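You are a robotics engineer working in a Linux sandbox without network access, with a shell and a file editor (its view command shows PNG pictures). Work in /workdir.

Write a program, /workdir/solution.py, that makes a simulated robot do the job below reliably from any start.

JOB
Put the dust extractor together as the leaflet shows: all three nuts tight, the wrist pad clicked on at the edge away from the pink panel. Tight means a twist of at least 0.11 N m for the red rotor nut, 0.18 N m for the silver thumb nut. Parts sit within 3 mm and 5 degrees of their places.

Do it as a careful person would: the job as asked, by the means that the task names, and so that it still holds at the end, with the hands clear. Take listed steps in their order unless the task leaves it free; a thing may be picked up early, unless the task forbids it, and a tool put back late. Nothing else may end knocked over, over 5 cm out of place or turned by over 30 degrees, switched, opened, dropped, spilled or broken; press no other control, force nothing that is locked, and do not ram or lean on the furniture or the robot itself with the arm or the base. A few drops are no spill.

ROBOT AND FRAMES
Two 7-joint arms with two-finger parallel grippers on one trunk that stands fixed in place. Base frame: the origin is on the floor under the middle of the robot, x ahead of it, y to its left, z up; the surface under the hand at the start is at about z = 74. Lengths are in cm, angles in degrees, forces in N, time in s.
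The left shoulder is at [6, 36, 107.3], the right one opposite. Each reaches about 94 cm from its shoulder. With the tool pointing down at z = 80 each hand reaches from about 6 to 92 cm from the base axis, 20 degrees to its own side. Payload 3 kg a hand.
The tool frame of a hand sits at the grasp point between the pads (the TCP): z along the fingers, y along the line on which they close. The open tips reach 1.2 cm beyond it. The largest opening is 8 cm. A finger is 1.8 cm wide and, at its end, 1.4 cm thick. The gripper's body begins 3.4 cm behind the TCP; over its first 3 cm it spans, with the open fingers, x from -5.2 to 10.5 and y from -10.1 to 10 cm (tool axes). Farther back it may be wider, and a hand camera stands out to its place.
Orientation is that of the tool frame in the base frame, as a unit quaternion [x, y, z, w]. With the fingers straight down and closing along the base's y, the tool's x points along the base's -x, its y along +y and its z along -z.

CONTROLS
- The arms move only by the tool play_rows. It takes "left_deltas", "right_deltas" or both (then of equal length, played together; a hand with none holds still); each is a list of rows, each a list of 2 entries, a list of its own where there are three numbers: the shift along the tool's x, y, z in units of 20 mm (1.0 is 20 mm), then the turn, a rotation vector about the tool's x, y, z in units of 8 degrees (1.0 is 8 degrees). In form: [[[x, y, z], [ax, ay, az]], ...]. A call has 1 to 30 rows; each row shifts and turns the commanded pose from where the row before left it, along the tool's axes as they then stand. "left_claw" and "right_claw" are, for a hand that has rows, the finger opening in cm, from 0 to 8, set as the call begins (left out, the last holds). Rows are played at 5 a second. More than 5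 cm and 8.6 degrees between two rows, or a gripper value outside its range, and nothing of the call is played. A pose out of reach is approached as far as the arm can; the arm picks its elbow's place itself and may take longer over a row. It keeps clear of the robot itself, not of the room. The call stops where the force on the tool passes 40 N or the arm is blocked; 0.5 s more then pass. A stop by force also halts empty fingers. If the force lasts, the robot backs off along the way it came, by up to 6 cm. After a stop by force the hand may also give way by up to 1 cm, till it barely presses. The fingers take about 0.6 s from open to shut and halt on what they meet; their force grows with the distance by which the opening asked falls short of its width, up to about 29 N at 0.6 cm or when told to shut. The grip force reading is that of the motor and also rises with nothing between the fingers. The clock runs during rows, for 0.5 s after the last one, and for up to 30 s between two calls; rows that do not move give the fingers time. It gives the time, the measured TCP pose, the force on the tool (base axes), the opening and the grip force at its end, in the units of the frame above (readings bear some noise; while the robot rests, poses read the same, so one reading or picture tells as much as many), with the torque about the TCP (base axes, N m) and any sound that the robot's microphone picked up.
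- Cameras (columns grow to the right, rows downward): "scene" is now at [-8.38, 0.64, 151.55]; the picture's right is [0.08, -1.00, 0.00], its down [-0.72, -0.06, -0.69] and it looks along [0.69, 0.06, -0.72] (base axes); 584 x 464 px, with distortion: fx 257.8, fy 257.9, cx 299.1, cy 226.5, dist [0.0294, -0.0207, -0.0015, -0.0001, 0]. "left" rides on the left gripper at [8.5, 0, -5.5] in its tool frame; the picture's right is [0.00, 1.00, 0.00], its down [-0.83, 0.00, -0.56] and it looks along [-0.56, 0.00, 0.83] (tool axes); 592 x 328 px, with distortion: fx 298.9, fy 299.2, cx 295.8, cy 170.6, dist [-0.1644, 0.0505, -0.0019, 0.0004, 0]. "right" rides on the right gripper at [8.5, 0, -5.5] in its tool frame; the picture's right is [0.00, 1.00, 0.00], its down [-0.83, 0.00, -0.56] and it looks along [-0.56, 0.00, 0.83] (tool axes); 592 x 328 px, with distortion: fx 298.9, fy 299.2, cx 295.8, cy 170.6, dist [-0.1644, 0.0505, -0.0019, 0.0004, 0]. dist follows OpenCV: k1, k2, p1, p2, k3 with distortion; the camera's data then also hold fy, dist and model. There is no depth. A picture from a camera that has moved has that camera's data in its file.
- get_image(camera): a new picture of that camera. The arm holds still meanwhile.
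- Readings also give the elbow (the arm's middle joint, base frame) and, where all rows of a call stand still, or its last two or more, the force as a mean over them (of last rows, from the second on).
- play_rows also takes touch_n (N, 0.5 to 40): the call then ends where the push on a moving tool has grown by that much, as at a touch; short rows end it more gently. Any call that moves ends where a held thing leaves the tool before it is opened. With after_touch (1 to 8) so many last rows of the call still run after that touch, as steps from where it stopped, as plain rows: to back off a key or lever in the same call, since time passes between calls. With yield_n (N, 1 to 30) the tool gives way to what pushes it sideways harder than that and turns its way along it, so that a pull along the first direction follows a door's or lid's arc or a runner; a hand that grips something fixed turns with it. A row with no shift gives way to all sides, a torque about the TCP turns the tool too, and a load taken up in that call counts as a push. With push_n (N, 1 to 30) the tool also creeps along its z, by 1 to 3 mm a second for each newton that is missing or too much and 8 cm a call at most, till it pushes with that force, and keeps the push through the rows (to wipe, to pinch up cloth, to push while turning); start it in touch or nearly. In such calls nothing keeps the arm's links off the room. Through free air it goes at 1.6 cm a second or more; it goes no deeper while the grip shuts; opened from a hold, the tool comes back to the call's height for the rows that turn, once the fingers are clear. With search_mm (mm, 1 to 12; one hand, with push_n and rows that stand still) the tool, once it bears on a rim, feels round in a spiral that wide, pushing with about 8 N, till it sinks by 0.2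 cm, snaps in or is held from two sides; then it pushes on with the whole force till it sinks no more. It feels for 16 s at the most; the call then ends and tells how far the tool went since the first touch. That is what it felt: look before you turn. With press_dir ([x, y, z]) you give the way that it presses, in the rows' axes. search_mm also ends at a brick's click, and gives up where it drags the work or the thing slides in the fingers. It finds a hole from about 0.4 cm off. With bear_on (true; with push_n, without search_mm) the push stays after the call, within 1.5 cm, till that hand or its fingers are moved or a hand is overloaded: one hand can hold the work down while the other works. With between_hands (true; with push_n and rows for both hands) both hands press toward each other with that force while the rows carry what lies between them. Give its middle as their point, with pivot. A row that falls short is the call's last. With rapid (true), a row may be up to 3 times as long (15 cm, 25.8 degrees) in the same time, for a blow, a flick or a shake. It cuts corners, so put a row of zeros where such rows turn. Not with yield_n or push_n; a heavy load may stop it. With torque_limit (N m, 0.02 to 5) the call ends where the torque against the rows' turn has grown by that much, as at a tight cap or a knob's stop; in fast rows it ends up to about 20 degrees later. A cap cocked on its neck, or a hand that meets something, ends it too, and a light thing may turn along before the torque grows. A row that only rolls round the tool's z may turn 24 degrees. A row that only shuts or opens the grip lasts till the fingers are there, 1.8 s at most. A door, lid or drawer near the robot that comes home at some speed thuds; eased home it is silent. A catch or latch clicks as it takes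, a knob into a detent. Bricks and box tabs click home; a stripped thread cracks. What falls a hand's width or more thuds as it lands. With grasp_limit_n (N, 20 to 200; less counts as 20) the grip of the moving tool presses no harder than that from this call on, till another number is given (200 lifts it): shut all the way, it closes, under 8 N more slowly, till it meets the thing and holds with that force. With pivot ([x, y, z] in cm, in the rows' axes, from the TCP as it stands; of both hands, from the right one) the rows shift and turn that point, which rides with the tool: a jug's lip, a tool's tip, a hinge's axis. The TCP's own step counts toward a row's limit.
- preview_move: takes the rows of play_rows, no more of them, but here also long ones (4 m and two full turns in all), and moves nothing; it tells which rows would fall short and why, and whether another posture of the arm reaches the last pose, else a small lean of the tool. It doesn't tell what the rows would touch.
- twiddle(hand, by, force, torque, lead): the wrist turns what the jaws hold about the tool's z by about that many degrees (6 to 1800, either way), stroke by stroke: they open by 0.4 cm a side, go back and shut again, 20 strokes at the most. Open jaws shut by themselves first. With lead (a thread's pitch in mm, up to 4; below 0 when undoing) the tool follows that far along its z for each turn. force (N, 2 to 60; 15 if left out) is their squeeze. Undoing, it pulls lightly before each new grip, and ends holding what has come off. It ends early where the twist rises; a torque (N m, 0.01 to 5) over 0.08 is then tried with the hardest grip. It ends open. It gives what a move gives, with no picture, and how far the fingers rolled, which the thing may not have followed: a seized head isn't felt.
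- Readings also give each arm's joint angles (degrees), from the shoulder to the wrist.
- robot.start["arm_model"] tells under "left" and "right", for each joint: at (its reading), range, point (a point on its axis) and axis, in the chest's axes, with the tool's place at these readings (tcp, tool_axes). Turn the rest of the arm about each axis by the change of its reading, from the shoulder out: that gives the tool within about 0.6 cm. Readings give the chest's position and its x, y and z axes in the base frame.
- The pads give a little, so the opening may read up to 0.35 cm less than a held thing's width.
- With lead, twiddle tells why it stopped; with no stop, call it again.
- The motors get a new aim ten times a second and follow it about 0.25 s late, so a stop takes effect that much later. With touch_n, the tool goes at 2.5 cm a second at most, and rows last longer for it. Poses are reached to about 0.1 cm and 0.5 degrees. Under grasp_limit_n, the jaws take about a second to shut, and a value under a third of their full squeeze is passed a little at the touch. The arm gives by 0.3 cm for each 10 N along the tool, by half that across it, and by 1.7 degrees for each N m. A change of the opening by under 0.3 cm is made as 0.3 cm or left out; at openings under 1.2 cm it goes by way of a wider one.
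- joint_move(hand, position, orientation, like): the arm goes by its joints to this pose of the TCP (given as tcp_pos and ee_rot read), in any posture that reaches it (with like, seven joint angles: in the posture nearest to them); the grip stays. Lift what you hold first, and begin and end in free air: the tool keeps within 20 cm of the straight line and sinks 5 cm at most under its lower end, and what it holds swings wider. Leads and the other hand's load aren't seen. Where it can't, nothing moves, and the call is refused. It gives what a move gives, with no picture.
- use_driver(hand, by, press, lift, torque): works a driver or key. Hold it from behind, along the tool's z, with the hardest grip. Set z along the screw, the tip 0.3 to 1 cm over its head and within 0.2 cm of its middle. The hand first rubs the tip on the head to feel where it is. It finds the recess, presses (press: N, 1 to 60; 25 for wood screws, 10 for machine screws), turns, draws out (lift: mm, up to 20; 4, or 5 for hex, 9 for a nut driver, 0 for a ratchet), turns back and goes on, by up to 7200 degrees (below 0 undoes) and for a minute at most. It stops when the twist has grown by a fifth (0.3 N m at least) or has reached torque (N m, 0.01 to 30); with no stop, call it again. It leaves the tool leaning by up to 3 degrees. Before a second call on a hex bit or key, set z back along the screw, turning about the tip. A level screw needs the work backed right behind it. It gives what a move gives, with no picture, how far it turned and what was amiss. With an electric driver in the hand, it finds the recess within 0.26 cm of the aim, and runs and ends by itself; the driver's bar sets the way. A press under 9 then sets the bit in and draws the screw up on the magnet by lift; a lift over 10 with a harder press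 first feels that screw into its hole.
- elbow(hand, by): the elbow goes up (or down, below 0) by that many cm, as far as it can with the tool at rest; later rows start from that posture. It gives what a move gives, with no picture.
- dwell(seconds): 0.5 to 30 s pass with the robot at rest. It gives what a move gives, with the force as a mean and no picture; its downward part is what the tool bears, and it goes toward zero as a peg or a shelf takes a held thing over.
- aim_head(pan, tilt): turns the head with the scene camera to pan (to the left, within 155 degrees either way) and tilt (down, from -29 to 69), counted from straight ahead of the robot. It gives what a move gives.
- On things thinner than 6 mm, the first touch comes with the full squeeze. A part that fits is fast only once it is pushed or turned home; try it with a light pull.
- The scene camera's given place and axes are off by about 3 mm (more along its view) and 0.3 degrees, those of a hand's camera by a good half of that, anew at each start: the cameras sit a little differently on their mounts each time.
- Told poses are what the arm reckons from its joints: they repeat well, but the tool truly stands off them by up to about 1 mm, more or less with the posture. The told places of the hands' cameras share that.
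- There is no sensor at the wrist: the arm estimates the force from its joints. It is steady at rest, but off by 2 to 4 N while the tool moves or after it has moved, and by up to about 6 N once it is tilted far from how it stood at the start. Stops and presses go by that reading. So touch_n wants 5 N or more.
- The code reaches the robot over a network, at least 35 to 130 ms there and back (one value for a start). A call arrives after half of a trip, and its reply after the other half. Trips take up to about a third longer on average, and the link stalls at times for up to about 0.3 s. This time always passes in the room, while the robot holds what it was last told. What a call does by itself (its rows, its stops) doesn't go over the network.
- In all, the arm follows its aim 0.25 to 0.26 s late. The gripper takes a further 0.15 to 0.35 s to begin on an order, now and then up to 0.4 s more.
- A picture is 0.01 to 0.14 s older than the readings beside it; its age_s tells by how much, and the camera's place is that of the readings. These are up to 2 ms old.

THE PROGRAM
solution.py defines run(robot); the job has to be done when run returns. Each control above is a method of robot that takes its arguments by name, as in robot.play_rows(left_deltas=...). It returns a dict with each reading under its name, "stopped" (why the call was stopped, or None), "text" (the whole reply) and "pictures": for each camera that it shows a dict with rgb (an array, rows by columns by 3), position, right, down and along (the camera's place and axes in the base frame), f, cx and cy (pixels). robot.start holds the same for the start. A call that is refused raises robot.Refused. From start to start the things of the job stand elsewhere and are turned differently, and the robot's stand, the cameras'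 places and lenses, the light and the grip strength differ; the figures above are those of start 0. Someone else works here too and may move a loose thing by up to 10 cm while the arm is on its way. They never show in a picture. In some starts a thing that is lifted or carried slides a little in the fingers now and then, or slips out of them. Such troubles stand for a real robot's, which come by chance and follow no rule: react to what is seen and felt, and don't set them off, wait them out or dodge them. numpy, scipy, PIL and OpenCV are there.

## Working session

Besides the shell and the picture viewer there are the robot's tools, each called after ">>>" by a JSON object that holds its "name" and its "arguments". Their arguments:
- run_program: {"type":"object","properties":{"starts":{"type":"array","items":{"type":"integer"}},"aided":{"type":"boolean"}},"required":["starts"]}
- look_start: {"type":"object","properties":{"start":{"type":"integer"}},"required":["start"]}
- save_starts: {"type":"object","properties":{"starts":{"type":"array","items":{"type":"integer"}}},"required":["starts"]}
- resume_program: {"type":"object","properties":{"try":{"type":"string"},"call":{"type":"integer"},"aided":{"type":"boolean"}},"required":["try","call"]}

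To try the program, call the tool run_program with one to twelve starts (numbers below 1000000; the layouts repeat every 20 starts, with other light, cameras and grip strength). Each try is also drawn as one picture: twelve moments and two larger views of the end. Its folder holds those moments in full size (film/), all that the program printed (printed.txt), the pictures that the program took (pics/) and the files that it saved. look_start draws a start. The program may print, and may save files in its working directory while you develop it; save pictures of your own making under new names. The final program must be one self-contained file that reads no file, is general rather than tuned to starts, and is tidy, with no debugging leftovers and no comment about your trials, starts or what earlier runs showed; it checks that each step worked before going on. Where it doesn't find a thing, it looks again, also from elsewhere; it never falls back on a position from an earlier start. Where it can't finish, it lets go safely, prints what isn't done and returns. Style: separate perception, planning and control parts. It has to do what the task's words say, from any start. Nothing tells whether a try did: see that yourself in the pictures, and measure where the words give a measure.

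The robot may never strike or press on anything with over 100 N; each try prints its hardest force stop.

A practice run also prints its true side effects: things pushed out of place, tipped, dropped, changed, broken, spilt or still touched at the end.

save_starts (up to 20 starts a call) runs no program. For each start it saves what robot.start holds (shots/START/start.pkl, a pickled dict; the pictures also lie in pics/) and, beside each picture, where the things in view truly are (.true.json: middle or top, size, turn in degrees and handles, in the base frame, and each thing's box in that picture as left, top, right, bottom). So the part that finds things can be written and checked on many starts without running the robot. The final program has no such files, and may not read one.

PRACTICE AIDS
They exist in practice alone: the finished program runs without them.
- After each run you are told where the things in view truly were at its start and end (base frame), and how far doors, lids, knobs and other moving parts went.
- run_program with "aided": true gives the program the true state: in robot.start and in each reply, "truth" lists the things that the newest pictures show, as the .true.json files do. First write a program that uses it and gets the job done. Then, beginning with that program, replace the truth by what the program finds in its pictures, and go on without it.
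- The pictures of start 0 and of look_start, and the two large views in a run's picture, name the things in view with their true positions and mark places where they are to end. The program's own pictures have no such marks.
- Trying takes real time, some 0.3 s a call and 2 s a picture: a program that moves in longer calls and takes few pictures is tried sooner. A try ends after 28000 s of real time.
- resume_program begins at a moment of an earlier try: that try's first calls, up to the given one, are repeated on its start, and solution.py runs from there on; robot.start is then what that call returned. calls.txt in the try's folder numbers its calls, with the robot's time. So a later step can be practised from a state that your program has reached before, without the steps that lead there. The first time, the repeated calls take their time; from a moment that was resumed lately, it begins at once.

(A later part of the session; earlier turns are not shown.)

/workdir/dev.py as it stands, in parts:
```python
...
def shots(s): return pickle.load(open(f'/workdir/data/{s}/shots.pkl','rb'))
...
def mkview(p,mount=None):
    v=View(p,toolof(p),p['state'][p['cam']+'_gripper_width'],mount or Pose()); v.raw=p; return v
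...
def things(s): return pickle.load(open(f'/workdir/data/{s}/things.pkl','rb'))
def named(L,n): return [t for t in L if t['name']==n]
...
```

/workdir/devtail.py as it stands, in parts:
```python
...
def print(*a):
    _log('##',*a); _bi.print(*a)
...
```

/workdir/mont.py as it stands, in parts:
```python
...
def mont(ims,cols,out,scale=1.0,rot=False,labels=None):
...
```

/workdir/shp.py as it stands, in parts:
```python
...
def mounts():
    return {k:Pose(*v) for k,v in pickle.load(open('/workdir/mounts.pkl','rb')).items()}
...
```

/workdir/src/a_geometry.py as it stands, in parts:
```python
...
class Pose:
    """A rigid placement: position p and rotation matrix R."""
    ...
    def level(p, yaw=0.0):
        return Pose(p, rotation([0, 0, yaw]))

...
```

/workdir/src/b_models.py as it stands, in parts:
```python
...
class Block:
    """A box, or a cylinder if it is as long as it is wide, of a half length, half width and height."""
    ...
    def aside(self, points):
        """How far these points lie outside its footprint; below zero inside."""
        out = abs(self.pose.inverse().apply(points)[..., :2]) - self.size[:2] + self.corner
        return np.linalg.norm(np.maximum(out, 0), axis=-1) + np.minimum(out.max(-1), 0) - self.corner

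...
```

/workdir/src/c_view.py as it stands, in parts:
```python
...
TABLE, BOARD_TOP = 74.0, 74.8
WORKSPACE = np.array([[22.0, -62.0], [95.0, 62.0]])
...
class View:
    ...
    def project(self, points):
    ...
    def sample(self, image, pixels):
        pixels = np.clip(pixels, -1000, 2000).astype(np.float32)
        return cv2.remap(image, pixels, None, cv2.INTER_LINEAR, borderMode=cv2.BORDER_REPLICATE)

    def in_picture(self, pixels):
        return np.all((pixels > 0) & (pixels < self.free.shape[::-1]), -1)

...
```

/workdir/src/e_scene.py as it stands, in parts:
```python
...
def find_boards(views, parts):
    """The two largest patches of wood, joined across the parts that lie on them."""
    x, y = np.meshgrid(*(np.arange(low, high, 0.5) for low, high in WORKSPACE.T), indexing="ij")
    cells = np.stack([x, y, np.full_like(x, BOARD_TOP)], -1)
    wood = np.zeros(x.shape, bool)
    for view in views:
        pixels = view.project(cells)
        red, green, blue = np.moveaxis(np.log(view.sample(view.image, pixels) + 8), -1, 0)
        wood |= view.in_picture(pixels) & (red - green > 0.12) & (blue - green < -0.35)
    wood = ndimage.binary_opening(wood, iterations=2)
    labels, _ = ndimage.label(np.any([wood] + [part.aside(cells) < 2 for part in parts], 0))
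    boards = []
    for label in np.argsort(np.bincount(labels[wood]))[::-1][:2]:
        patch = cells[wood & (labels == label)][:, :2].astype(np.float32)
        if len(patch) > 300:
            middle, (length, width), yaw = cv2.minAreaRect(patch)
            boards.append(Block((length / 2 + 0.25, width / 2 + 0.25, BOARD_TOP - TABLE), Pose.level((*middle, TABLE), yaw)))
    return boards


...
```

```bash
        """The headings between which the hand can turn at a place on the extractor."""
        if p[2] < TABLE + 7:   # down in the well, the gripper's body has to stay between the studs
            return nearest_angle(housing.yaw, self.headings(p).mean(), 180) + np.array([-55.0, 55.0])
        return np.clip(self.bearing(p) + np.array([-130.0, 130.0]), *self.headings(p, 25))

    def easy_heading(self, housing, p):
        return np.clip(self.bearing(p), *(self.free_headings(housing, p) + [15, -15]))


class Scene:
    """What is known of the table and of the job's progress."""

    def __init__(self, arms):
        self.arms = arms
        self.housing = None
        self.loose = []
        self.boards = []
        self.done = [STAND]

    @property
    def pending(self):
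        return [step for step in LEAFLET if step not in self.done]

    @property
    def cover(self):
        """The topmost fitted part that is as large as the housing."""
        return [step for step in self.done if step.kind in (HOUSING, FRAME, GRILLE)][-1]

    @property
    def handle(self):
        """The topmost fitted part in the extractor's middle."""
        return [step for step in self.done if step.seat[:2] == (0, 0)][-1]

    @property
    def extractor(self):
        return Part(HOUSING, self.housing)

    def x_limits(self):
        """The stretch of the table that the boards show to be free, with the edge before it and the leaflet behind."""
        xs = np.concatenate([block.footprint()[:, 0] for block in self.boards + self.loose] or [WORKSPACE[:, 0]])
        return xs.min() - 1, xs.max() + 4

    def parts(self, kind):
        return [part for part in self.loose if part.kind is kind]

    def note(self, part):
        """Takes a new sighting in place of the nearest one of its kind."""
        self.forget(part)
        self.loose.insert(0, part)

    def forget(self, part):
        if self.parts(part.kind):
            self.loose.remove(min(self.parts(part.kind), key=lambda other: other.pose.gap(part.pose)))

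    def arm_for(self, p):
        return min(self.arms, key=lambda arm: arm.reach_to(p))


def grasps(part):
    """The hand poses that would hold a part."""
    kind, pose = part.kind, part.pose
    if not kind.period and pose.tilt > STEEP:   # the fingers close along the axis about which the nut leans
        downhill = np.degrees(np.arctan2(pose.R[1, 2], pose.R[0, 2]))
        p = [*part.centre[:2], max(part.centre[2] + 0.8, BOARD_TOP + 1.25)]
        return [hand_pose(p, downhill + turn) for turn in (0, 180)]
    if not kind.period or pose.tilt < 4:
        pose = Pose.level(part.centre - UP * kind.size[2] / 2, pose.yaw)
    headings = kind.headings or np.arange(0, 180, 15) - pose.yaw
    return [pose @ hand_pose(kind.grip, heading + turn) for heading in headings for turn in (0, 180)]


def seating(scene, arm, step, in_hand):
    """The hand pose that puts a part, held like this, on its seat with the least strain."""
    seat = step.place(scene.housing)
    if not step.kind.headings:
        tool = seat @ in_hand.inverse()
        turns = [arm.easy_heading(scene.housing, tool.p) - heading_of(tool)]
    else:
        turns = [0] if step.kind is GRILLE else [0, 180]
    return min((seat @ Pose.level((0, 0, 0), turn) @ in_hand.inverse() for turn in turns), key=arm.strain)


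def best_grasp(scene, arm, step, part, present=None):
    """The grasp that is clear of the part's neighbours, easy at both ends and near the hand's present heading."""
    fingers, body = hand_points(part.kind.opening)
    others = [other for other in scene.loose if other is not part] + [scene.extractor]

    def cost(tool):
        finger_room, body_room = (min(other.distance(tool.apply(points)).min() for other in others)
                                  for points in (fingers, body))
        crowding = (4 * max(0.8 - finger_room, 0) + max(1.5 - body_room, 0)
                    + 0.5 * max(tool.apply(body)[:, 0].max() - scene.x_limits()[1], 0))
        headings = part.kind.headings
        askew = abs(nearest_angle(heading_of(tool) - part.pose.yaw - headings[0], 0, 180)) if headings else 0
        turn = 0 if present is None else abs(arm.heading(tool) - arm.heading(present))
        placing = seating(scene, arm, step, tool.inverse() @ part.pose)
        return 150 * crowding + 4 * askew + 1.5 * turn + arm.strain(tool) + arm.strain(placing)

    return min(grasps(part), key=cost)


def hindrance(scene, step, part, shifts):
    """For each shift of the extractor: by how many cm the step's hand would lack reach or room."""
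    arm = scene.arm_for(part.pose.p)
    places = step.place(scene.housing).p + shifts
    _, body = hand_points(0)
    bodies = np.array([tool.apply(body) for tool in grasps(part) if arm.strain(tool) < 1000] or [part.hull()])
    room = scene.extractor.distance(bodies - shifts[:, None, None]).min(2).max(1)
    lacks = [arm.reach_to(places) - REACH, places[:, 0] + HAND_RADIUS - scene.x_limits()[1], 1.5 - room]
    return np.maximum(lacks, 0).sum(0)


def slide_plan(scene):
    """The shift that brings the extractor to where the steps to come can be done; None if it can stay."""
    shifts = grid((15, 31), (10, 21), (0, 1))
    lengths = np.linalg.norm(shifts, axis=1)
    lack = np.zeros(len(shifts))
    for step in scene.pending:
        lacks = [hindrance(scene, step, part, shifts) for part in scene.parts(step.kind)]
        lack += np.max(lacks or [0], 0) * (3 if step is scene.pending[0] else 1)
    swept = scene.extractor.footprint() + np.linspace(0, 1, 6)[:, None, None, None] * shifts[:, None]
    rooms = [block.aside(swept) for block in scene.boards + scene.loose] + [swept[..., 0] - scene.x_limits()[0]]
    room = np.min(rooms, axis=(0, 3))
    free = room.min(0) >= np.minimum(room[0] - 0.1, 1.5)
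    best, stay = np.where(free, 10 * lack + lengths, np.inf).argmin(), lengths.argmin()
    return shifts[best] if lack[stay] - lack[best] > 1.5 else None


def free_spot(scene, kind, near):
    """A level pose on a board, clear of the other parts, as near as may be to a given one."""
    shifts = grid((30, 61), (30, 61), (0, 1))
    level = Pose.level([*near.p[:2], BOARD_TOP], near.yaw)
    outlines = Part(kind, level).footprint() + shifts[:, None]
    margin = 0.5 if kind.period else 2.5
    overhang = np.min([board.aside(outlines).max(1) for board in scene.boards] or [0], 0) + margin - kind.radius / 3
    room = np.min([block.aside(outlines).min(1) for block in scene.loose + [scene.extractor]], 0)
    covers = np.any([Part(kind, level).aside(part.centre - shifts) < 0 for part in scene.loose] or [False], 0)
    cost = np.linalg.norm(shifts, axis=1) + 30 * (np.maximum(overhang, 0) + np.maximum(margin - room, 0) + 3 * covers)
    return level.shifted(shifts[cost.argmin()])
E
cat > src/g_control.py <<'E'


# ----------------------------------------------------------------------------
# Control
# ----------------------------------------------------------------------------

STILL = [[0, 0, 0], [0, 0, 0]]
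TOUCH = 6.0
ATTEMPTS = 7
PITCH = 0.1


class Setback(Exception):
    """A step did not go as planned and has to be taken up anew."""


class Lost(Setback):
    """A thing is not where it was last seen."""


def row_between(a, b):
    step = a.inverse() @ b
    return [(step.p / 2).tolist(), (rotation_vector(step.R) / 8).tolist()]


class Hand:
    """Moves one hand and reads its senses. Both hands share the latest readings."""

    def __init__(self, robot, side, readings):
        model = robot.start["arm_model"][side]
        self.robot, self.side, self.readings = robot, side, readings
        self.arm = Arm(side, np.array(model["point"][0], float), np.array(model["range"][6], float))
        self.mount = None
        self.heard = ""

    def call(self, control, **arguments):
        try:
            reply = getattr(self.robot, control)(**arguments)
        except self.robot.Refused as refusal:
            raise Setback(f"a call was refused: {refusal}") from refusal
        self.readings.update(reply)
        self.heard += " ".join(re.findall(r"heard.*", reply["text"]))
        return reply

    def reading(self, name):
        return self.readings[f"{self.side}_{name}"]

    @property
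    def pose(self):
        return Pose(self.reading("tcp_pos"), Rotation.from_quat(self.reading("ee_rot")).as_matrix())

    @property
    def heading(self):
        roll = self.arm.sign * self.reading("joint angles")[6]
        return nearest_angle(heading_of(self.pose), self.arm.bearing(self.pose.p) + roll)

    @property
    def twist(self):
        return self.reading("moment")[2]

    def holds(self, kind):
        return abs(self.reading("gripper_width") - kind.width) < 0.3

    def look(self):
        picture = self.call("get_image", camera=self.side)["pictures"][self.side]
        return View(picture, self.pose, self.reading("gripper_width"), self.mount or Pose())

    def play(self, rows, claw=None, **options):
        """Plays rows and says whether they were stopped."""
        options[f"{self.side}_deltas"] = rows
        if claw is not None:
            options[f"{self.side}_claw"] = claw
        return bool(self.call("play_rows", **options)["stopped"])

    def grip(self, opening):
        self.play([STILL], opening)

    def rows_to(self, target, stride):
        start, headings = self.pose, np.array([self.heading, self.arm.heading(target)])
        leans = [rotation_vector(rotation([0, 0, -heading]) @ pose.R @ DOWN)
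                 for heading, pose in zip(headings, (start, target))]
        turn = abs(headings[1] - headings[0]) + np.linalg.norm(leans[1] - leans[0])
        count = int(max(np.linalg.norm(target.p - start.p) / stride, turn / 8.4)) + 1
        poses = [Pose(start.p + share * (target.p - start.p),
                      rotation([0, 0, headings @ [1 - share, share]]) @ rotation(leans[0] + share * (leans[1] - leans[0])) @ DOWN)
                 for share in np.linspace(0, 1, count + 1)]
        return [row_between(a, b) for a, b in zip(poses, poses[1:])]

    def travel(self, target, stride, **options):
        """Heads straight for a pose and says whether something stopped the hand."""
        for _ in range(4):
            rows = self.rows_to(target, stride) + [STILL]
            if self.play(rows[:30], **options):
                return True
            if len(rows) <= 31:
                break
        return False

    def miss(self, target):
        return np.linalg.norm(self.pose.p - target.p), np.linalg.norm(rotation_vector(self.pose.R.T @ target.R))

    def go(self, target, stride=4.0, claw=None, exactly=False):
        """Moves through free air."""
        for _ in range(3):
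            if self.travel(target, stride, claw=claw):
                raise Setback(f"the {self.side} hand was stopped: {self.readings['stopped']}")
            if np.all(np.less(self.miss(target), (0.045, 0.3) if exactly else (0.5, 2))):
                return
        if np.any(np.greater(self.miss(target), (0.5, 2))):
            raise Setback(f"the {self.side} hand falls short of its aim")

    def lower(self, target, stride=0.25):
        """Moves down until the hand touches something, and says whether it did."""
        return self.travel(target, stride, touch_n=TOUCH)

    def rise(self, z):
        if self.pose.p[2] < z - 0.5:
            self.go(self.pose.raised(z - self.pose.p[2]), 2.0)

    def spin(self, p, heading):
        """Sets the hand upright at a place and rolls it to a heading."""
        turn = self.heading - heading
        count = int(abs(turn) / 23.5) + 1
        upright = row_between(self.pose, hand_pose(p, self.heading))
        if self.play([upright] + [[[0, 0, 0], [0, 0, turn / count / 8]]] * count):
            raise Setback(f"the {self.side} hand was stopped: {self.readings['stopped']}")

    def park(self):
        if self.miss(self.arm.rest_pose())[0] > 3:
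            self.rise(92)
            self.go(self.arm.rest_pose())


class Assembler:
    """Does the leaflet's steps, checks each one, and takes it up anew after a setback."""

    def __init__(self, robot):
        readings = dict(robot.start)
        self.hands = {side: Hand(robot, side, readings) for side in ("left", "right")}
        self.scene = Scene([hand.arm for hand in self.hands.values()])
        self.hand = self.hands["left"]
        self.held = None       # the part in the hand, where it was taken from
        self.in_hand = None    # its pose in the tool frame
        self.surveys = 0

    def run(self):
        for step in LEAFLET:
            if not self.complete(step):
                break
        for hand in self.hands.values():
            self.safely(hand.park)
        if self.scene.pending:
            print("Not done:", ", ".join(step.kind.name for step in self.scene.pending))
        else:
            print("The extractor is assembled.")

    @staticmethod
    def safely(action):
        try:
            action()
        except Setback as setback:
            print(f"Could not clear the hand: {setback}")

    def complete(self, step):
        lost, released = self.scene.housing is None, False
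        for _ in range(ATTEMPTS):
            try:
                if lost:
                    self.survey()
                    lost = False
                if not (released and self.is_seated(step)):
                    self.make_room(step)
                    self.fetch(step)
                    self.insert(step)
                    released = True
                    self.fasten(step)
                    if not self.is_seated(step):
                        raise Lost("it is not seen on its seat")
                self.scene.done.append(step)
                return True
            except Setback as setback:
                print(f"{step.kind.name}: {setback}")
                lost = lost or isinstance(setback, Lost)
                self.safely(self.let_go)
        return False

    def use(self, side):
        """Gives the work to one hand, with the other out of its way."""
        for hand in self.hands.values():
            if hand.side != side:
                hand.park()
        self.hand = self.hands[side]
        return self.hand

    # Looking

    def survey(self):
        """Looks over the whole table for the extractor, the loose parts and the boards."""
        scene, surveys = self.scene, {}
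        self.surveys += 1
        for side in self.hands:
            hand, surveys[side] = self.use(side), []
            hand.rise(95)
            for pose in hand.arm.viewpoints(self.surveys - 1):
                hand.go(pose, claw=8.0)
                surveys[side].append(hand.look())
        cover = scene.cover
        sightings = [find(cover.kind, views, TABLE + cover.seat[2], 0.0) for views in surveys.values()]
        sightings = distinct(sum(sightings, []))
        if not sightings:
            raise Lost("the housing is not in sight")
        found = sightings[0][1].pose
        scene.housing = Pose.level([*found.p[:2], TABLE], found.yaw)
        for side in reversed(self.hands):
            if self.hands[side].mount is None:
                self.calibrate(side)
            for view in surveys[side]:
                view.camera = view.told @ self.hands[side].mount
                view.hide(scene.extractor.hull())
        self.find_pink_panel()
        scene.loose = find_loose([step.kind for step in scene.pending], list(surveys.values()))
        scene.boards = scene.boards or find_boards(sum(surveys.values(), []), scene.loose)

    def calibrate(self, side):
        hand, views = self.use(side), []
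        for turn in (90, 20, -55, -130):
            hand.go(hand.arm.over(self.scene.housing.p, 96, hand.arm.sign * turn))
            views.append(hand.look())
        hand.mount = calibrate(HOUSING, self.scene.housing, views)
        if hand.mount is None:
            raise Lost("the views of the housing disagree")

    def find_pink_panel(self):
        """Turns the housing's frame so that the pink panel is on its -y side."""
        scene, hand = self.scene, self.hand
        scene.housing = min((scene.housing, scene.housing @ HALF_TURN),
                            key=lambda pose: hand.arm.reach_to(pose.apply([0, -1, 0])))
        before_wall = hand.arm.over(scene.housing.apply([0, -9, 0]), 93).p
        hand.go(hand_pose(before_wall, scene.housing.yaw + 90))
        view = hand.look()
        self.track_housing(view)
        if not shows_pink_panel(scene.housing, view):
            scene.housing = scene.housing @ HALF_TURN

    def track_housing(self, view, least=0.5):
        scene = self.scene
        pose, share = track_level(scene.cover.kind, scene.cover.place(scene.housing), view)
        if share < least:
            raise Lost("the housing has moved")
        scene.housing = Pose.level(pose.p - UP * scene.cover.seat[2], pose.yaw)

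    def look_at_extractor(self, p=None):
        """Measures the extractor with the empty hand's camera, from above a place on it."""
        hand, scene = self.hand, self.scene
        hand.rise(90)
        hand.go(hand.arm.over(scene.housing.p if p is None else p, 92), claw=6.0)
        view = hand.look()
        self.track_housing(view)
        return view

    def is_seated(self, step):
        scene, kind = self.scene, step.kind
        seat = step.place(scene.housing)
        self.hand.rise(90)
        self.hand.go(self.hand.arm.over((seat.p + scene.housing.p) / 2, 91), claw=6.0)
        view = self.hand.look()
        return judge_seat(kind, seat, view)

    def approach(self, step):
        """Finds the step's part from close by, twice, and returns it with the grasp for it."""
        scene, hand, kind = self.scene, self.hand, step.kind
        part = scene.parts(kind)[0]
        grasp = best_grasp(scene, hand.arm, step, part)
        hand.rise(90)
        hand.go(hand_pose(grasp.apply([3, 0, 0]) + 13 * UP, heading_of(grasp)), claw=kind.opening)
        far = hand.look()
        for other in scene.loose:
            if other.kind.radius > 2 > kind.radius:
                far.hide(other.hull())
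        level = max(part.pose.p[2], BOARD_TOP)
        sightings = find(kind, [far], level, centre=part.pose.p, radius=11)
        if not sightings:
            raise Lost("it is not where it was")
        part = min((found for sure, found in sightings if sure > 0.75 * sightings[0][0]),
                   key=lambda found: found.pose.gap(part.pose))
        if kind is GRILLE:
            part.pose = with_pegs_ahead(part.pose, far)
        scene.note(part)
        grasp = best_grasp(scene, hand.arm, step, part, grasp)
        hand.go(hand_pose(grasp.p + 13 * UP, heading_of(grasp)))
        hand.go(grasp.raised(5.5), 3.0)
        near = hand.look()
        _, part.pose = settle(kind, part.pose.raised(0.4), [near, far], 0.8)
        if merit(kind, part.pose, [near]) < LIKELY:
            raise Setback("it has moved")
        return part, best_grasp(scene, hand.arm, step, part, grasp)

    # Handling

    def make_room(self, step):
        """Slides the extractor along the table if an arm would lack reach or room, and measures it."""
        scene = self.scene
        if not scene.parts(step.kind):
            raise Lost("it is not in sight")
        shift = slide_plan(scene)
        if shift is not None:
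            hand = self.use(scene.arm_for(scene.housing.p).side)
            self.look_at_extractor()
            kind, handle = scene.handle.kind, scene.handle.place(scene.housing)
            p = handle.apply(kind.grip) + UP * (0.7 if kind is FRAME else 0)
            heading = nearest_angle(handle.yaw + 90, hand.heading, 180) if kind is FRAME else hand.arm.easy_heading(scene.housing, p)
            self.take_hold(kind, hand_pose(p, heading), 90)
            hand.travel(hand.pose.shifted(shift), 0.6, touch_n=18)
            scene.housing = scene.housing.shifted((hand.pose.p - p) * [1, 1, 0])
            hand.grip(kind.opening)
            self.look_at_extractor()
        self.use(scene.arm_for(scene.parts(step.kind)[0].pose.p).side)

    def take_hold(self, kind, grasp, height):
        """Comes down on a grasp from a height and shuts the fingers."""
        hand = self.hand
        hand.go(grasp.raised(height - grasp.p[2]), claw=kind.opening)
        hand.go(grasp @ Pose((0, 0, -2.5)), 2.0, exactly=True)
        for _ in range(2):
            hand.lower(grasp, 0.4)
            if hand.pose.p[2] < grasp.p[2] + 0.25:
                break
        else:
            raise Lost("the fingers came down on something")
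        hand.grip(0)
        if not hand.holds(kind):
            raise Setback("the fingers did not get it")

    def fetch(self, step):
        hand, kind = self.hand, step.kind
        part, grasp = self.approach(step)
        self.take_hold(kind, grasp, grasp.p[2] + 5.5)
        self.held, self.in_hand = part, grasp.inverse() @ part.pose
        self.scene.forget(part)
        if not kind.period and part.pose.tilt > STEEP:
            raise Setback("it leans and is laid flat first")
        self.in_hand = hand_pose(kind.grip, heading_of(grasp) - part.pose.yaw).inverse()
        hand.go(hand.pose.raised(1.5), 0.5)
        self.carry(hand.pose)

    def carry(self, tool):
        """Takes the held part to above a hand pose, at a height that clears the studs."""
        self.hand.go(tool.raised(CARRY_HEIGHT - (tool @ self.in_hand).p[2]), 2.5)
        self.check_grip()

    def check_grip(self):
        if not self.hand.holds(self.held.kind):
            raise Lost("it slipped out of the fingers")

    def aim(self, step):
        """Measures the held part and the extractor in one picture, and returns the hand pose that seats the part."""
        scene, hand, kind = self.scene, self.hand, step.kind
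        self.carry(seating(scene, hand.arm, step, self.in_hand))
        view = hand.look()
        pose, share = track_held(kind, view.tool @ self.in_hand, view)
        if share < LIKELY or pose.tilt > 12:
            raise Setback("it sits askew in the fingers")
        self.in_hand = view.tool.inverse() @ pose
        view.hide(Part(kind, pose).hull())
        self.track_housing(view, 0.35)
        return seating(scene, hand.arm, step, self.in_hand)

    def insert(self, step):
        """Lowers the held part until it rests, feeling for the way in if it lands too high."""
        hand = self.hand

        def excess():
            self.check_grip()
            return (hand.pose @ self.in_hand).p[2] - self.scene.housing.p[2] - step.rest

        for _ in range(3):
            seated = self.aim(step)
            hand.heard = ""
            hand.go(seated.raised(step.entry - step.seat[2] + 0.7), 2.0, exactly=True)
            touched = hand.lower(seated.raised(step.rest - step.seat[2] - 0.5))
            if excess() > 0.25:
                hand.play([STILL] * 3, push_n=8, search_mm=4)
                touched = hand.lower(hand.pose.raised(-excess() - 0.5))
            if touched and abs(excess()) < 0.25 and (step.kind is not PAD or self.click_on()):
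                self.held = None
                return
            self.carry(hand.pose)
        raise Setback("it does not go in")

    def click_on(self):
        """Pushes the pad home; if no click is heard, a light pull tells whether it is fast."""
        hand = self.hand
        for force in (24, 30):
            hand.play([STILL] * 5, push_n=force)
            if re.search("snap|click", hand.heard):
                return True
        hand.play([STILL] * 3, push_n=1)
        start = hand.pose
        return hand.travel(start.raised(0.8), 0.15, touch_n=TOUCH) and hand.pose.p[2] < start.p[2] + 0.5

    def fasten(self, step):
        if step.twist:
            self.screw_down(step)
        self.hand.grip(step.kind.opening)
        self.hand.rise(90)

    def screw_down(self, step):
        """Runs a nut down with a light grip, which slips once it is seated, and tightens it with the full one."""
        hand, kind = self.hand, step.kind
        axis = (hand.pose @ self.in_hand).apply(UP * kind.size[2] / 2)[:2]
        floor = self.scene.housing.p[2] + kind.grip[2]
        to_turn = (step.rest - step.seat[2]) / PITCH * 360
        low, high = hand.arm.free_headings(self.scene.housing, [*axis, floor + step.seat[2]])
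        light, loose = kind.width - 0.15, kind.width + 0.9

        def place(turned):
            return [*axis, floor + max(step.rest - PITCH * turned / 360, step.seat[2])]

        turned = 0.0
        while turned < 2.2 * to_turn:
            hand.grip(loose)
            hand.spin(place(turned), high)
            if turned > min(to_turn, 2200) and self.tighten(kind, loose) > step.twist + 0.06:
                return
            hand.grip(light)
            if not hand.holds(kind):
                raise Lost("it is not on its thread")
            turned += hand.heading - low
            hand.spin(place(turned), low)
        raise Setback("it does not get tight")

    def tighten(self, kind, loose):
        """Turns the nut on in small steps with the full grip and returns the greatest twist that it took."""
        hand, twists = self.hand, []
        hand.grip(0)
        for _ in range(6):
            hand.play([[[0, 0, 0], [0, 0, 6 / 8]], STILL, STILL])
            twists.append(hand.twist)
        hand.grip(loose)
        return max(twists) - hand.twist

    def let_go(self):
        """Leaves the hand empty and high, with what it held laid down on a board."""
        hand, part, self.held = self.hand, self.held, None
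        if part and hand.holds(part.kind):
            spot = free_spot(self.scene, part.kind, part.pose)
            tool = hand_pose(spot.apply(part.kind.grip), heading_of(part.pose @ self.in_hand.inverse()))
            hand.rise(CARRY_HEIGHT + part.kind.grip[2] if hand.pose.gap(tool) > 10 else tool.p[2] + 4)
            hand.go(tool.raised(hand.pose.p[2] - tool.p[2]), 2.5)
            hand.go(tool.raised(2.5), 2.0)
            hand.lower(tool.raised(-0.4))
            self.scene.loose.insert(0, Part(part.kind, spot))
        hand.grip(min(hand.reading("gripper_width") + 1.5, 8.0))
        hand.rise(92)


def run(robot):
    Assembler(robot).run()
E
cat >> src/e_scene.py <<'E'


def judge_seat(kind, seat, view):
    """Whether a part is seen on its seat."""
    turns = np.arange(0, kind.period, 4) if kind is ROTOR else [0]
    start = scan(kind.edges, seat, [view], grid((0.1, 3), (0.1, 3), (0, 1)), np.outer(turns, UP), 0.08)[0]
    pose = fit(kind.edges, start, [view], (0.1, 0.1, 0.3, 1, 1, 2), (6, 4, 3, 2, 2))
    return merit(kind, pose, [view]) > 0.35 and np.linalg.norm(pose.p - seat.p) < 0.3 and pose.tilt < 4
E
python3 - <<'E'
p='/workdir/src/a_geometry.py'; s=open(p).read()
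s=s.replace("from dataclasses import dataclass, field","from dataclasses import dataclass").replace("from scipy import fft, ndimage","from scipy import ndimage")
s+='''

HALF_TURN = Pose.level((0, 0, 0), 180)
'''
open(p,'w').write(s)
p='/workdir/src/c_view.py'; s=open(p).read()
s=s.replace('''    def sees(self, pixels):''','''    def in_picture(self, pixels):
        return np.all((pixels > 0) & (pixels < self.free.shape[::-1]), -1)

    def sees(self, pixels):''')
open(p,'w').write(s)
E
cat > devtail.py <<'E'


# ---- dev instrumentation ----
import pickle as _pk, time as _tm, traceback as _tb, builtins as _bi
_LOG=None; _SHOTS=[]; _ST={'tag':'','R':None}
def _log(*a):
    global _LOG
    if _LOG is None: _LOG=open('log.txt','w')
    _LOG.write('%6.1f '%(_ST['R']['clock'] if _ST['R'] else 0)+' '.join(str(x) for x in a)+'\n'); _LOG.flush()
def print(*a):
    _log('##',*a); _bi.print(*a)
def _ps(p): return '(%.2f %.2f %.2f y%.1f t%.1f)'%(*p.p,p.yaw,p.tilt)
def _truth(word,near=None):
    T=[t for t in (_ST['R'].get('truth') or []) if t['name'].endswith(word) or (word=='red nut' and t['name']=='red rotor nut') or (word=='silver nut' and t['name']=='silver thumb nut')]
    if near is not None: T=sorted(T,key=lambda t:np.linalg.norm(np.array(t['centre'][:2])-near[:2]))[:1]
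    return ' '.join('T[%.1f %.1f %.1f y%.0f t%.0f]'%(*t['centre'][:2],t['foot_top_z'][0],t['yaw'],t['tilt']) for t in T)
_call=Hand.call
def _hcall(self,control,**a):
    _ST['R']=self.readings; _ST['n']=_ST.get('n',0)+1
    r=_call(self,control,**a); s=self.side
    if control=='get_image':
        p=dict(r['pictures'][s]); p.update(tag=_ST['tag'],cam=s,truth=r.get('truth'),mount=None if self.mount is None else (self.mount.p,self.mount.R),call=_ST['n'],state={k:v for k,v in self.readings.items() if k not in('pictures','arm_model','truth')})
        import io; from PIL import Image
        b=io.BytesIO(); Image.fromarray(p['rgb']).save(b,'PNG',compress_level=1); p['rgb']=b.getvalue()
        _SHOTS.append(p); _log('   shot',len(_SHOTS)-1,_ST['tag'])
    else:
        ex=[l.split('; the commanded')[0][:170] for l in r['text'].split('\n') if not l.startswith(('left','right','chest','head','clock'))]
        o={k.replace(s+'_',''):v for k,v in a.items() if not k.endswith('deltas') and v is not None}
        _log('      c%d'%_ST['n'],s[0],len(a.get(s+'_deltas',[])),o or '','p',r[s+'_tcp_pos'],'h%.1f'%self.heading,'F',r[s+'_wrist_force'],'Mz',r[s+'_moment'][2],'w',r[s+'_gripper_width'],r[s+'_grip_force'],'j7',r[s+'_joint angles'][6],'ey',r[s+'_elbow'][1],ex or '')
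    return r
Hand.call=_hcall
def _wrapm(name):
    f=getattr(Assembler,name)
    def g(self,*a,**k):
        old=_ST['tag']; _ST['tag']=name+(' '+a[0].kind.name if a and isinstance(a[0],Step) else '')
        if name in('complete','survey','let_go','make_room'): _log('>',_ST['tag'],'call',_ST.get('n',0))
        try:
            r=f(self,*a,**k)
            if name=='survey':
                _log('  housing',_ps(self.scene.housing),_truth('housing'))
                for p in self.scene.loose: _log('  loose',p.kind.name,_ps(p.pose))
                for b in self.scene.boards: _log('  board',np.round(b.size,1),_ps(b.pose))
            if name=='approach': _log('  approach',_ps(r[0].pose),_truth(r[0].kind.name,r[0].pose.p),'heading %.0f'%heading_of(r[1]))
            if name=='tighten': _log('  twist %.3f'%r)
            if name=='is_seated': _log('  seated',r,_truth(a[0].kind.name,a[0].place(self.scene.housing).p),_truth('housing'))
            if name=='insert': _log('  inserted at',_ps(self.hand.pose@self.in_hand))
            return r
        finally: _ST['tag']=old
    setattr(Assembler,name,g)
for _n in 'complete survey calibrate find_pink_panel look_at_extractor is_seated approach make_room aim insert tighten let_go'.split():
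    if hasattr(Assembler,_n): _wrapm(_n)
def _wrapf(name,fmt):
    f=globals()[name]
    def g(*a,**k):
        t=_tm.process_time(); r=f(*a,**k); _log('  ',name,fmt(r,*a),'%.1fs'%(_tm.process_time()-t) if _tm.process_time()-t>1 else ''); return r
    globals()[name]=g
_wrapf('track_level',lambda r,k,e,v:'%s %s %.2f n%d moved %.2f %s'%(k.name,_ps(r[0]),r[1],support(k.edges,r[0],[v])[1],r[0].gap(e),_truth(k.name)))
_wrapf('track_held',lambda r,k,e,v:'%s %s %.2f d%s %s'%(k.name,_ps(r[0]),r[1],np.round((r[0].p-e.p)@v.tool.R,2),_truth(k.name,e.p)))
_wrapf('find',lambda r,k,*a:k.name+' '+' '.join('%.2f%s'%(m,_ps(p.pose)) for m,p in r[:3]))
_wrapf('slide_plan',lambda r,*a:str(r))
_run=run
def run(robot):
    try: _run(robot)
    except Exception: _log(_tb.format_exc()); raise
    finally: _pk.dump(_SHOTS,open('shots.pkl','wb'))
E
cat > mk <<'E'
#!/bin/bash
cd /workdir; cat src/[a-g]_*.py > solution.py; [ "$1" = final ] || cat devtail.py >> solution.py; [ -f "$1" ] && cat $1 >> solution.py; python3 -m pyflakes solution.py 2>/dev/null; python3 -c "import solution"
E
chmod +x mk; ./mk; sed -i 's/\[a-e\]_/[a-g]_/' dev.py
cat > t9.py <<'E'
from shp import *
import time
M=mounts()
arms=[Arm('left',np.array([6.,36,0]),np.array([-209.,119])),Arm('right',np.array([6.,-36,0]),np.array([-209.,119]))]
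for s in map(int,sys.argv[1].split(',')):
    S=shots(s); T=things(s); sc=Scene(arms); sc.housing=tpose(named(T,'extractor housing')[0])
    sv=[[mkview(S[i],M[s,S[i]['cam']]) for i in idx] for idx in ((0,2),(1,3))]
    for v in sum(sv,[]): v.hide(sc.extractor.hull())
    t0=time.time(); sc.loose=find_loose([st.kind for st in LEAFLET],sv); t1=time.time()
    sc.boards=find_boards(sum(sv,[]),sc.loose)
    sh=slide_plan(sc); t2=time.time()
    print(s,len(sc.loose),'%.1f %.1f'%(t1-t0,t2-t1),[(np.round(b.pose.p[:2],1).tolist(),np.round(b.size[:2],1).tolist()) for b in sc.boards],[t['centre'][:2] for t in T if 'board' in t['name']],'slide',sh)
    if sh is not None: sc.housing=sc.housing.shifted(sh)
    print('    lack',[round(float(max([hindrance(sc,st,p,np.zeros((1,3)))[0] for p in sc.parts(st.kind)] or [-1])),1) for st in LEAFLET])
E
python3 t9.py 0,1,2,3,4,5,6,7,8,9 > o1.txt 2>&1 & python3 t9.py 10,11,12,13,14,15,16,17,18,19 > o2.txt 2>&1; wait; cat o1.txt o2.txt
```

```text
0 9 13.0 0.6 [([65.2, -19.8], [12.0, 16.2]), ([61.1, 33.2], [9.1, 16.3])] [[65.2, 34.9], [65.6, -20.0]] slide [-10.   1.   0.]
    lack [0.0, 0.0, 0.0, 0.0, 0.0, 0.0, 0.0, 0.0, 0.0]
1 9 12.2 0.9 [([65.9, 23.4], [16.6, 11.3]), ([68.1, -31.2], [8.2, 14.8])] [[65.2, -28.8], [65.9, 23.8]] slide None
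    lack [0.0, 0.0, 0.0, 0.0, 0.0, 0.0, 0.0, 0.0, 0.0]
2 9 10.8 0.9 [([70.2, 19.7], [16.5, 11.0]), ([74.0, -28.0], [13.8, 8.1])] [[70.6, 20.0], [70.2, -33.2]] slide [-5.  4.  0.]
    lack [0.0, 0.0, 0.0, 0.0, 0.0, 0.0, 0.0, 0.0, 0.0]
3 9 10.8 0.6 [([53.2, 24.5], [14.0, 11.2]), ([59.7, -26.6], [13.7, 7.3])] [[55.6, 25.0], [55.7, -29.9]] slide None
    lack [0.0, 0.0, 0.0, 0.0, 0.0, 0.0, 1.1, 0.0, 0.0]
4 9 10.7 1.0 [([58.5, 19.8], [9.2, 11.0]), ([71.2, -28.1], [11.1, 7.5])] [[65.6, -35.0], [65.6, 20.0]] slide [-1.  2.  0.]
    lack [0.0, 0.0, 0.0, 0.0, 0.0, 0.0, 0.0, 0.0, 0.0]
5 9 10.9 0.6 [([63.0, 29.2], [13.8, 11.0]), ([69.5, -24.8], [12.0, 12.2])] [[65.4, 29.7], [65.6, -25.0]] slide [-8.  2.  0.]
    lack [0.0, 0.0, 0.0, 0.0, 0.0, 0.0, 0.0, 0.0, 0.0]
6 9 10.8 0.9 [([60.7, 16.7], [8.8, 16.1])] [[65.6, 20.0], [65.6, -35.0]] slide [-10.  -1.   0.]
    lack [0.0, 0.0, 0.0, 3.2, 3.2, 0.0, 0.0, 0.0, 0.0]
7 9 11.1 1.0 [([65.0, 17.5], [11.2, 16.2]), ([65.9, -30.9], [16.4, 8.8])] [[65.8, -34.6], [65.3, 17.8]] slide [-5.  2.  0.]
    lack [0.0, 0.0, 0.0, 0.0, 0.0, 0.0, 0.0, 0.0, 0.0]
8 9 12.9 0.7 [([47.1, 27.0], [9.1, 18.4]), ([51.8, -23.2], [12.0, 15.5])] [[50.3, 30.4], [51.0, -23.4]] slide None
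    lack [0.0, 0.0, 0.0, 0.0, 0.0, 0.0, 0.0, 0.0, 0.0]
9 9 11.6 0.6 [([71.1, -22.2], [18.8, 8.5]), ([70.5, 29.5], [11.2, 16.2])] [[70.6, 30.0], [71.6, -24.1]] slide [0. 3. 0.]
    lack [0.0, 0.0, 0.0, 0.0, 0.0, 0.0, 0.0, 0.0, 0.0]
10 9 11.4 1.1 [([67.5, 20.5], [11.3, 13.7]), ([74.5, -34.8], [12.0, 12.2])] [[70.3, 20.8], [70.6, -35.0]] slide None
    lack [0.0, 0.0, 0.0, 0.0, 0.0, 0.0, 0.0, 0.0, 0.0]
11 9 11.1 0.8 [([70.2, 19.2], [16.5, 11.5]), ([69.9, -34.1], [16.5, 12.4])] [[70.7, 19.5], [69.8, -34.8]] slide [-7.  2.  0.]
    lack [0.0, 0.0, 0.0, 0.0, 0.0, 0.0, 0.0, 0.0, 0.0]
12 9 10.8 0.8 [([60.5, 24.5], [16.2, 11.2]), ([60.5, -29.5], [12.2, 16.3])] [[60.6, 25.0], [60.5, -29.6]] slide [-3.  0.  0.]
    lack [0.0, 0.0, 0.0, 0.0, 0.0, 0.0, 0.0, 0.0, 0.0]
13 9 10.4 0.7 [([50.5, 24.8], [11.0, 16.2]), ([56.5, -29.5], [11.8, 10.2])] [[50.6, 25.0], [50.6, -30.0]] slide None
    lack [0.0, 0.0, 0.0, 0.0, 0.0, 0.0, 0.0, 0.0, 0.0]
14 9 10.5 0.8 [([64.7, 17.1], [11.3, 16.3]), ([73.5, -30.9], [10.8, 13.1])] [[65.6, -35.0], [64.8, 17.4]] slide [-5.  4.  0.]
    lack [0.0, 0.0, 0.0, 0.0, 0.0, 0.0, 0.0, 0.0, 0.0]
15 9 11.6 0.7 [([60.5, 24.5], [16.2, 11.2]), ([66.2, -29.5], [12.2, 10.5])] [[60.6, 25.0], [60.6, -30.0]] slide [-2.  2.  0.]
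    lack [0.0, 0.0, 0.0, 0.0, 0.0, 0.0, 0.0, 0.0, 0.0]
16 9 11.7 0.6 [([55.9, 29.6], [16.5, 11.4]), ([60.8, -25.0], [12.2, 11.0])] [[55.7, -25.2], [56.0, 30.2]] slide [-3.  3.  0.]
    lack [0.0, 0.0, 0.0, 0.0, 0.0, 0.0, 0.0, 0.0, 0.0]
17 9 11.0 0.8 [([70.0, -28.4], [11.4, 6.5]), ([61.4, 17.2], [5.2, 9.5])] [[65.1, -33.2], [65.6, 20.0]] slide [3. 2. 0.]
    lack [0.0, 0.0, 0.0, 0.0, 0.0, 0.0, 0.0, 0.0, 0.0]
18 9 11.5 0.6 [([60.2, 24.5], [11.2, 16.0]), ([66.5, -29.8], [12.0, 10.2])] [[60.6, 25.0], [60.6, -30.0]] slide None
    lack [0.0, 0.0, 0.0, 0.0, 0.0, 0.0, 0.0, 0.0, 0.0]
19 9 11.7 0.8 [([66.2, 25.4], [16.6, 11.3]), ([69.5, -29.5], [12.2, 12.2])] [[66.4, 25.8], [65.6, -30.0]] slide [0. 6. 0.]
    lack [0.0, 0.0, 0.0, 0.0, 0.0, 0.0, 0.0, 0.0, 0.0]
```

```bash
cd /workdir; export OMP_NUM_THREADS=1 OPENBLAS_NUM_THREADS=1
cat > t10.py <<'E'
from shp import *
M=mounts(); ims=[]
for s in (1,4,6,17):
    S=shots(s); V=[mkview(S[i],M[s,S[i]['cam']]) for i in range(4)]
    x, y = np.meshgrid(*(np.arange(low, high, 0.5) for low, high in WORKSPACE.T), indexing="ij")
    cells = np.stack([x, y, np.full_like(x, BOARD_TOP)], -1)
    for v in (V[2],V[3]):
        px=v.project(cells); im=v.sample(v.image,px)*v.in_picture(px)[...,None]
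        r,g,b=np.moveaxis(np.log(im+8),-1,0)
        w=(r-g>0.12)&(b-g<-0.35)
        ims.append(np.vstack([im.astype(np.uint8)[::-1,::-1],np.stack([np.clip((r-g)*600,0,255),np.clip((g-b)*300,0,255),w*255],-1).astype(np.uint8)[::-1,::-1]]))
        t=named(things(s),'rotor board' if v is V[2] else 'filter board')[0]; ins=Block((15,10,1),Pose.level([*t['centre'][:2],74],0)).aside(cells)<0
        print(s,np.percentile((r-g)[ins&v.in_picture(px)],[50,75]).round(2),np.percentile((g-b)[ins&v.in_picture(px)],[50,75]).round(2))
mont(ims,4,'v/m.png',1.3)
E
python3 t10.py
```

```text
1 [0.19 0.23] [0.3  0.39]
1 [0.21 0.23] [0.18 0.3 ]
4 [0.19 0.21] [0.27 0.35]
4 [0.23 0.25] [0.13 0.29]
6 [0.18 0.22] [0.24 0.33]
6 [0.17 0.18] [0.09 0.19]
17 [0.14 0.18] [0.2  0.31]
17 [0.1  0.13] [0.14 0.28]
```

View /workdir/v/m.png

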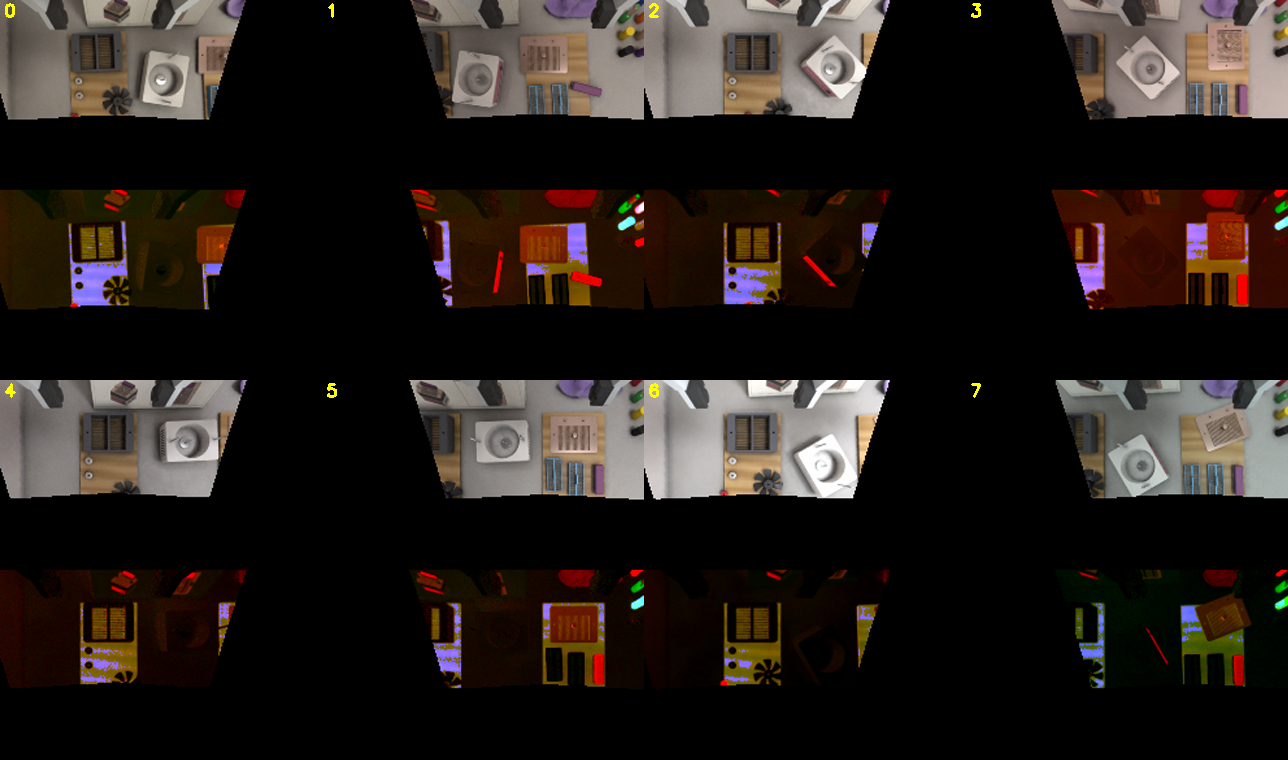

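```bash
cd /workdir; export OMP_NUM_THREADS=1 OPENBLAS_NUM_THREADS=1
python3 - <<'E'
p='/workdir/src/e_scene.py'; s=open(p).read()
s=s.replace('''        red, green, blue = np.moveaxis(np.log(view.sample(view.image, pixels) + 8), -1, 0)
        wood |= view.in_picture(pixels) & (red - green > 0.12) & (blue - green < -0.35)
''','''        warmth = -np.diff(np.log(view.image + 8), axis=2)
        warmth = view.sample(warmth - np.median(warmth, (0, 1)), pixels)
        wood |= view.in_picture(pixels) & np.all(warmth > (0.05, 0.16), -1)
''')
s=s.replace('''    labels, _ = ndimage.label(np.any([wood] + [part.aside(cells) < 2 for part in parts], 0))
''','''    labels, _ = ndimage.label(ndimage.binary_dilation(np.any([wood] + [part.aside(cells) < 0 for part in parts], 0), iterations=4))
''')
open(p,'w').write(s)
E
python3 t9.py 0,1,2,3,4,5,6,7,8,9 > o1.txt 2>&1 & python3 t9.py 10,11,12,13,14,15,16,17,18,19 > o2.txt 2>&1; wait; cat o1.txt o2.txt | paste - - | sed 's/ 0.0,//g; s/[][()]//g'; ./mk
```

```text
0 9 10.0 0.6 65.0, 34.5, 11.8, 16.2, 65.5, -20.0, 12.2, 16.8 65.2, 34.9, 65.6, -20.0 slide -10.   1.   0.	    lack 0.0, 0.0
1 9 10.5 1.0 65.7, 23.5, 16.6, 11.6, 65.1, -28.5, 16.7, 12.5 65.2, -28.8, 65.9, 23.8 slide None	    lack 0.0, 0.0
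2 9 11.0 1.0 70.5, 19.7, 16.7, 11.5, 69.8, -33.0, 12.2, 17.0 70.6, 20.0, 70.2, -33.2 slide -5.  4.  0.	    lack 0.0, 0.0
3 9 10.8 0.7 55.5, 24.8, 11.5, 16.8, 55.7, -29.7, 16.8, 12.5 55.6, 25.0, 55.7, -29.9 slide None	    lack 0.0, 1.1, 0.0
4 9 10.6 0.9 65.5, 19.8, 16.8, 11.5, 65.5, -34.5, 12.2, 16.8 65.6, -35.0, 65.6, 20.0 slide -1.  2.  0.	    lack 0.0, 0.0
5 9 10.2 0.7 65.2, 29.2, 11.5, 16.5, 65.8, -24.5, 12.2, 16.5 65.4, 29.7, 65.6, -25.0 slide -8.  2.  0.	    lack 0.0, 0.0
6 9 10.7 0.9 65.5, 19.8, 11.5, 16.8, 65.8, -34.5, 16.5, 12.2 65.6, 20.0, 65.6, -35.0 slide -5.  4.  0.	    lack 0.0, 0.0
7 9 12.4 1.1 65.0, 17.8, 11.5, 16.8, 65.5, -34.2, 12.5, 16.8 65.8, -34.6, 65.3, 17.8 slide -5.  2.  0.	    lack 0.0, 0.0
8 9 12.1 0.6 50.3, 30.1, 11.4, 16.9, 50.8, -23.1, 12.5, 16.7 50.3, 30.4, 51.0, -23.4 slide None	    lack 0.0, 0.0
9 9 10.6 0.6 70.5, 29.2, 16.7, 11.5, 71.5, -24.0, 12.2, 16.8 70.6, 30.0, 71.6, -24.1 slide 0. 3. 0.	    lack 0.0, 0.0
10 9 10.1 1.0 70.2, 20.4, 11.6, 16.7, 70.5, -34.8, 16.7, 12.5 70.3, 20.8, 70.6, -35.0 slide None	    lack 0.0, 0.0
11 9 10.3 0.8 70.3, 19.2, 11.7, 16.7, 69.5, -34.2, 16.7, 12.7 70.7, 19.5, 69.8, -34.8 slide -7.  2.  0.	    lack 0.0, 0.0
12 9 10.7 0.9 60.7, 24.5, 16.5, 11.2, 60.7, -29.5, 12.3, 16.7 60.6, 25.0, 60.5, -29.6 slide -3.  0.  0.	    lack 0.0, 0.0
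13 9 10.8 0.8 50.8, 24.8, 11.5, 16.5, 50.7, -29.5, 16.5, 12.2 50.6, 25.0, 50.6, -30.0 slide None	    lack 0.0, 0.0
14 9 10.3 0.9 64.7, 17.1, 11.6, 16.8, 65.5, -34.5, 12.2, 16.8 65.6, -35.0, 64.8, 17.4 slide -6.  3.  0.	    lack 0.0, 0.0
15 9 10.2 0.6 60.5, 24.8, 11.5, 16.8, 60.9, -29.6, 12.3, 16.8 60.6, 25.0, 60.6, -30.0 slide -2.  2.  0.	    lack 0.0, 0.0
16 9 11.1 0.6 56.0, 29.8, 11.5, 16.8, 55.8, -25.0, 12.2, 16.5 55.7, -25.2, 56.0, 30.2 slide -3.  3.  0.	    lack 0.0, 0.0
17 9 10.7 0.8 65.5, 19.7, 16.7, 11.5, 64.9, -32.8, 16.6, 12.5 65.1, -33.2, 65.6, 20.0 slide 3. 2. 0.	    lack 0.0, 0.0
18 9 11.4 0.7 60.7, 24.5, 16.5, 11.2, 60.8, -30.0, 12.2, 16.5 60.6, 25.0, 60.6, -30.0 slide None	    lack 0.0, 0.0
19 9 11.8 1.0 66.1, 25.4, 16.7, 11.6, 65.5, -29.8, 12.5, 16.8 66.4, 25.8, 65.6, -30.0 slide 0. 6. 0.	    lack 0.0, 0.0
```

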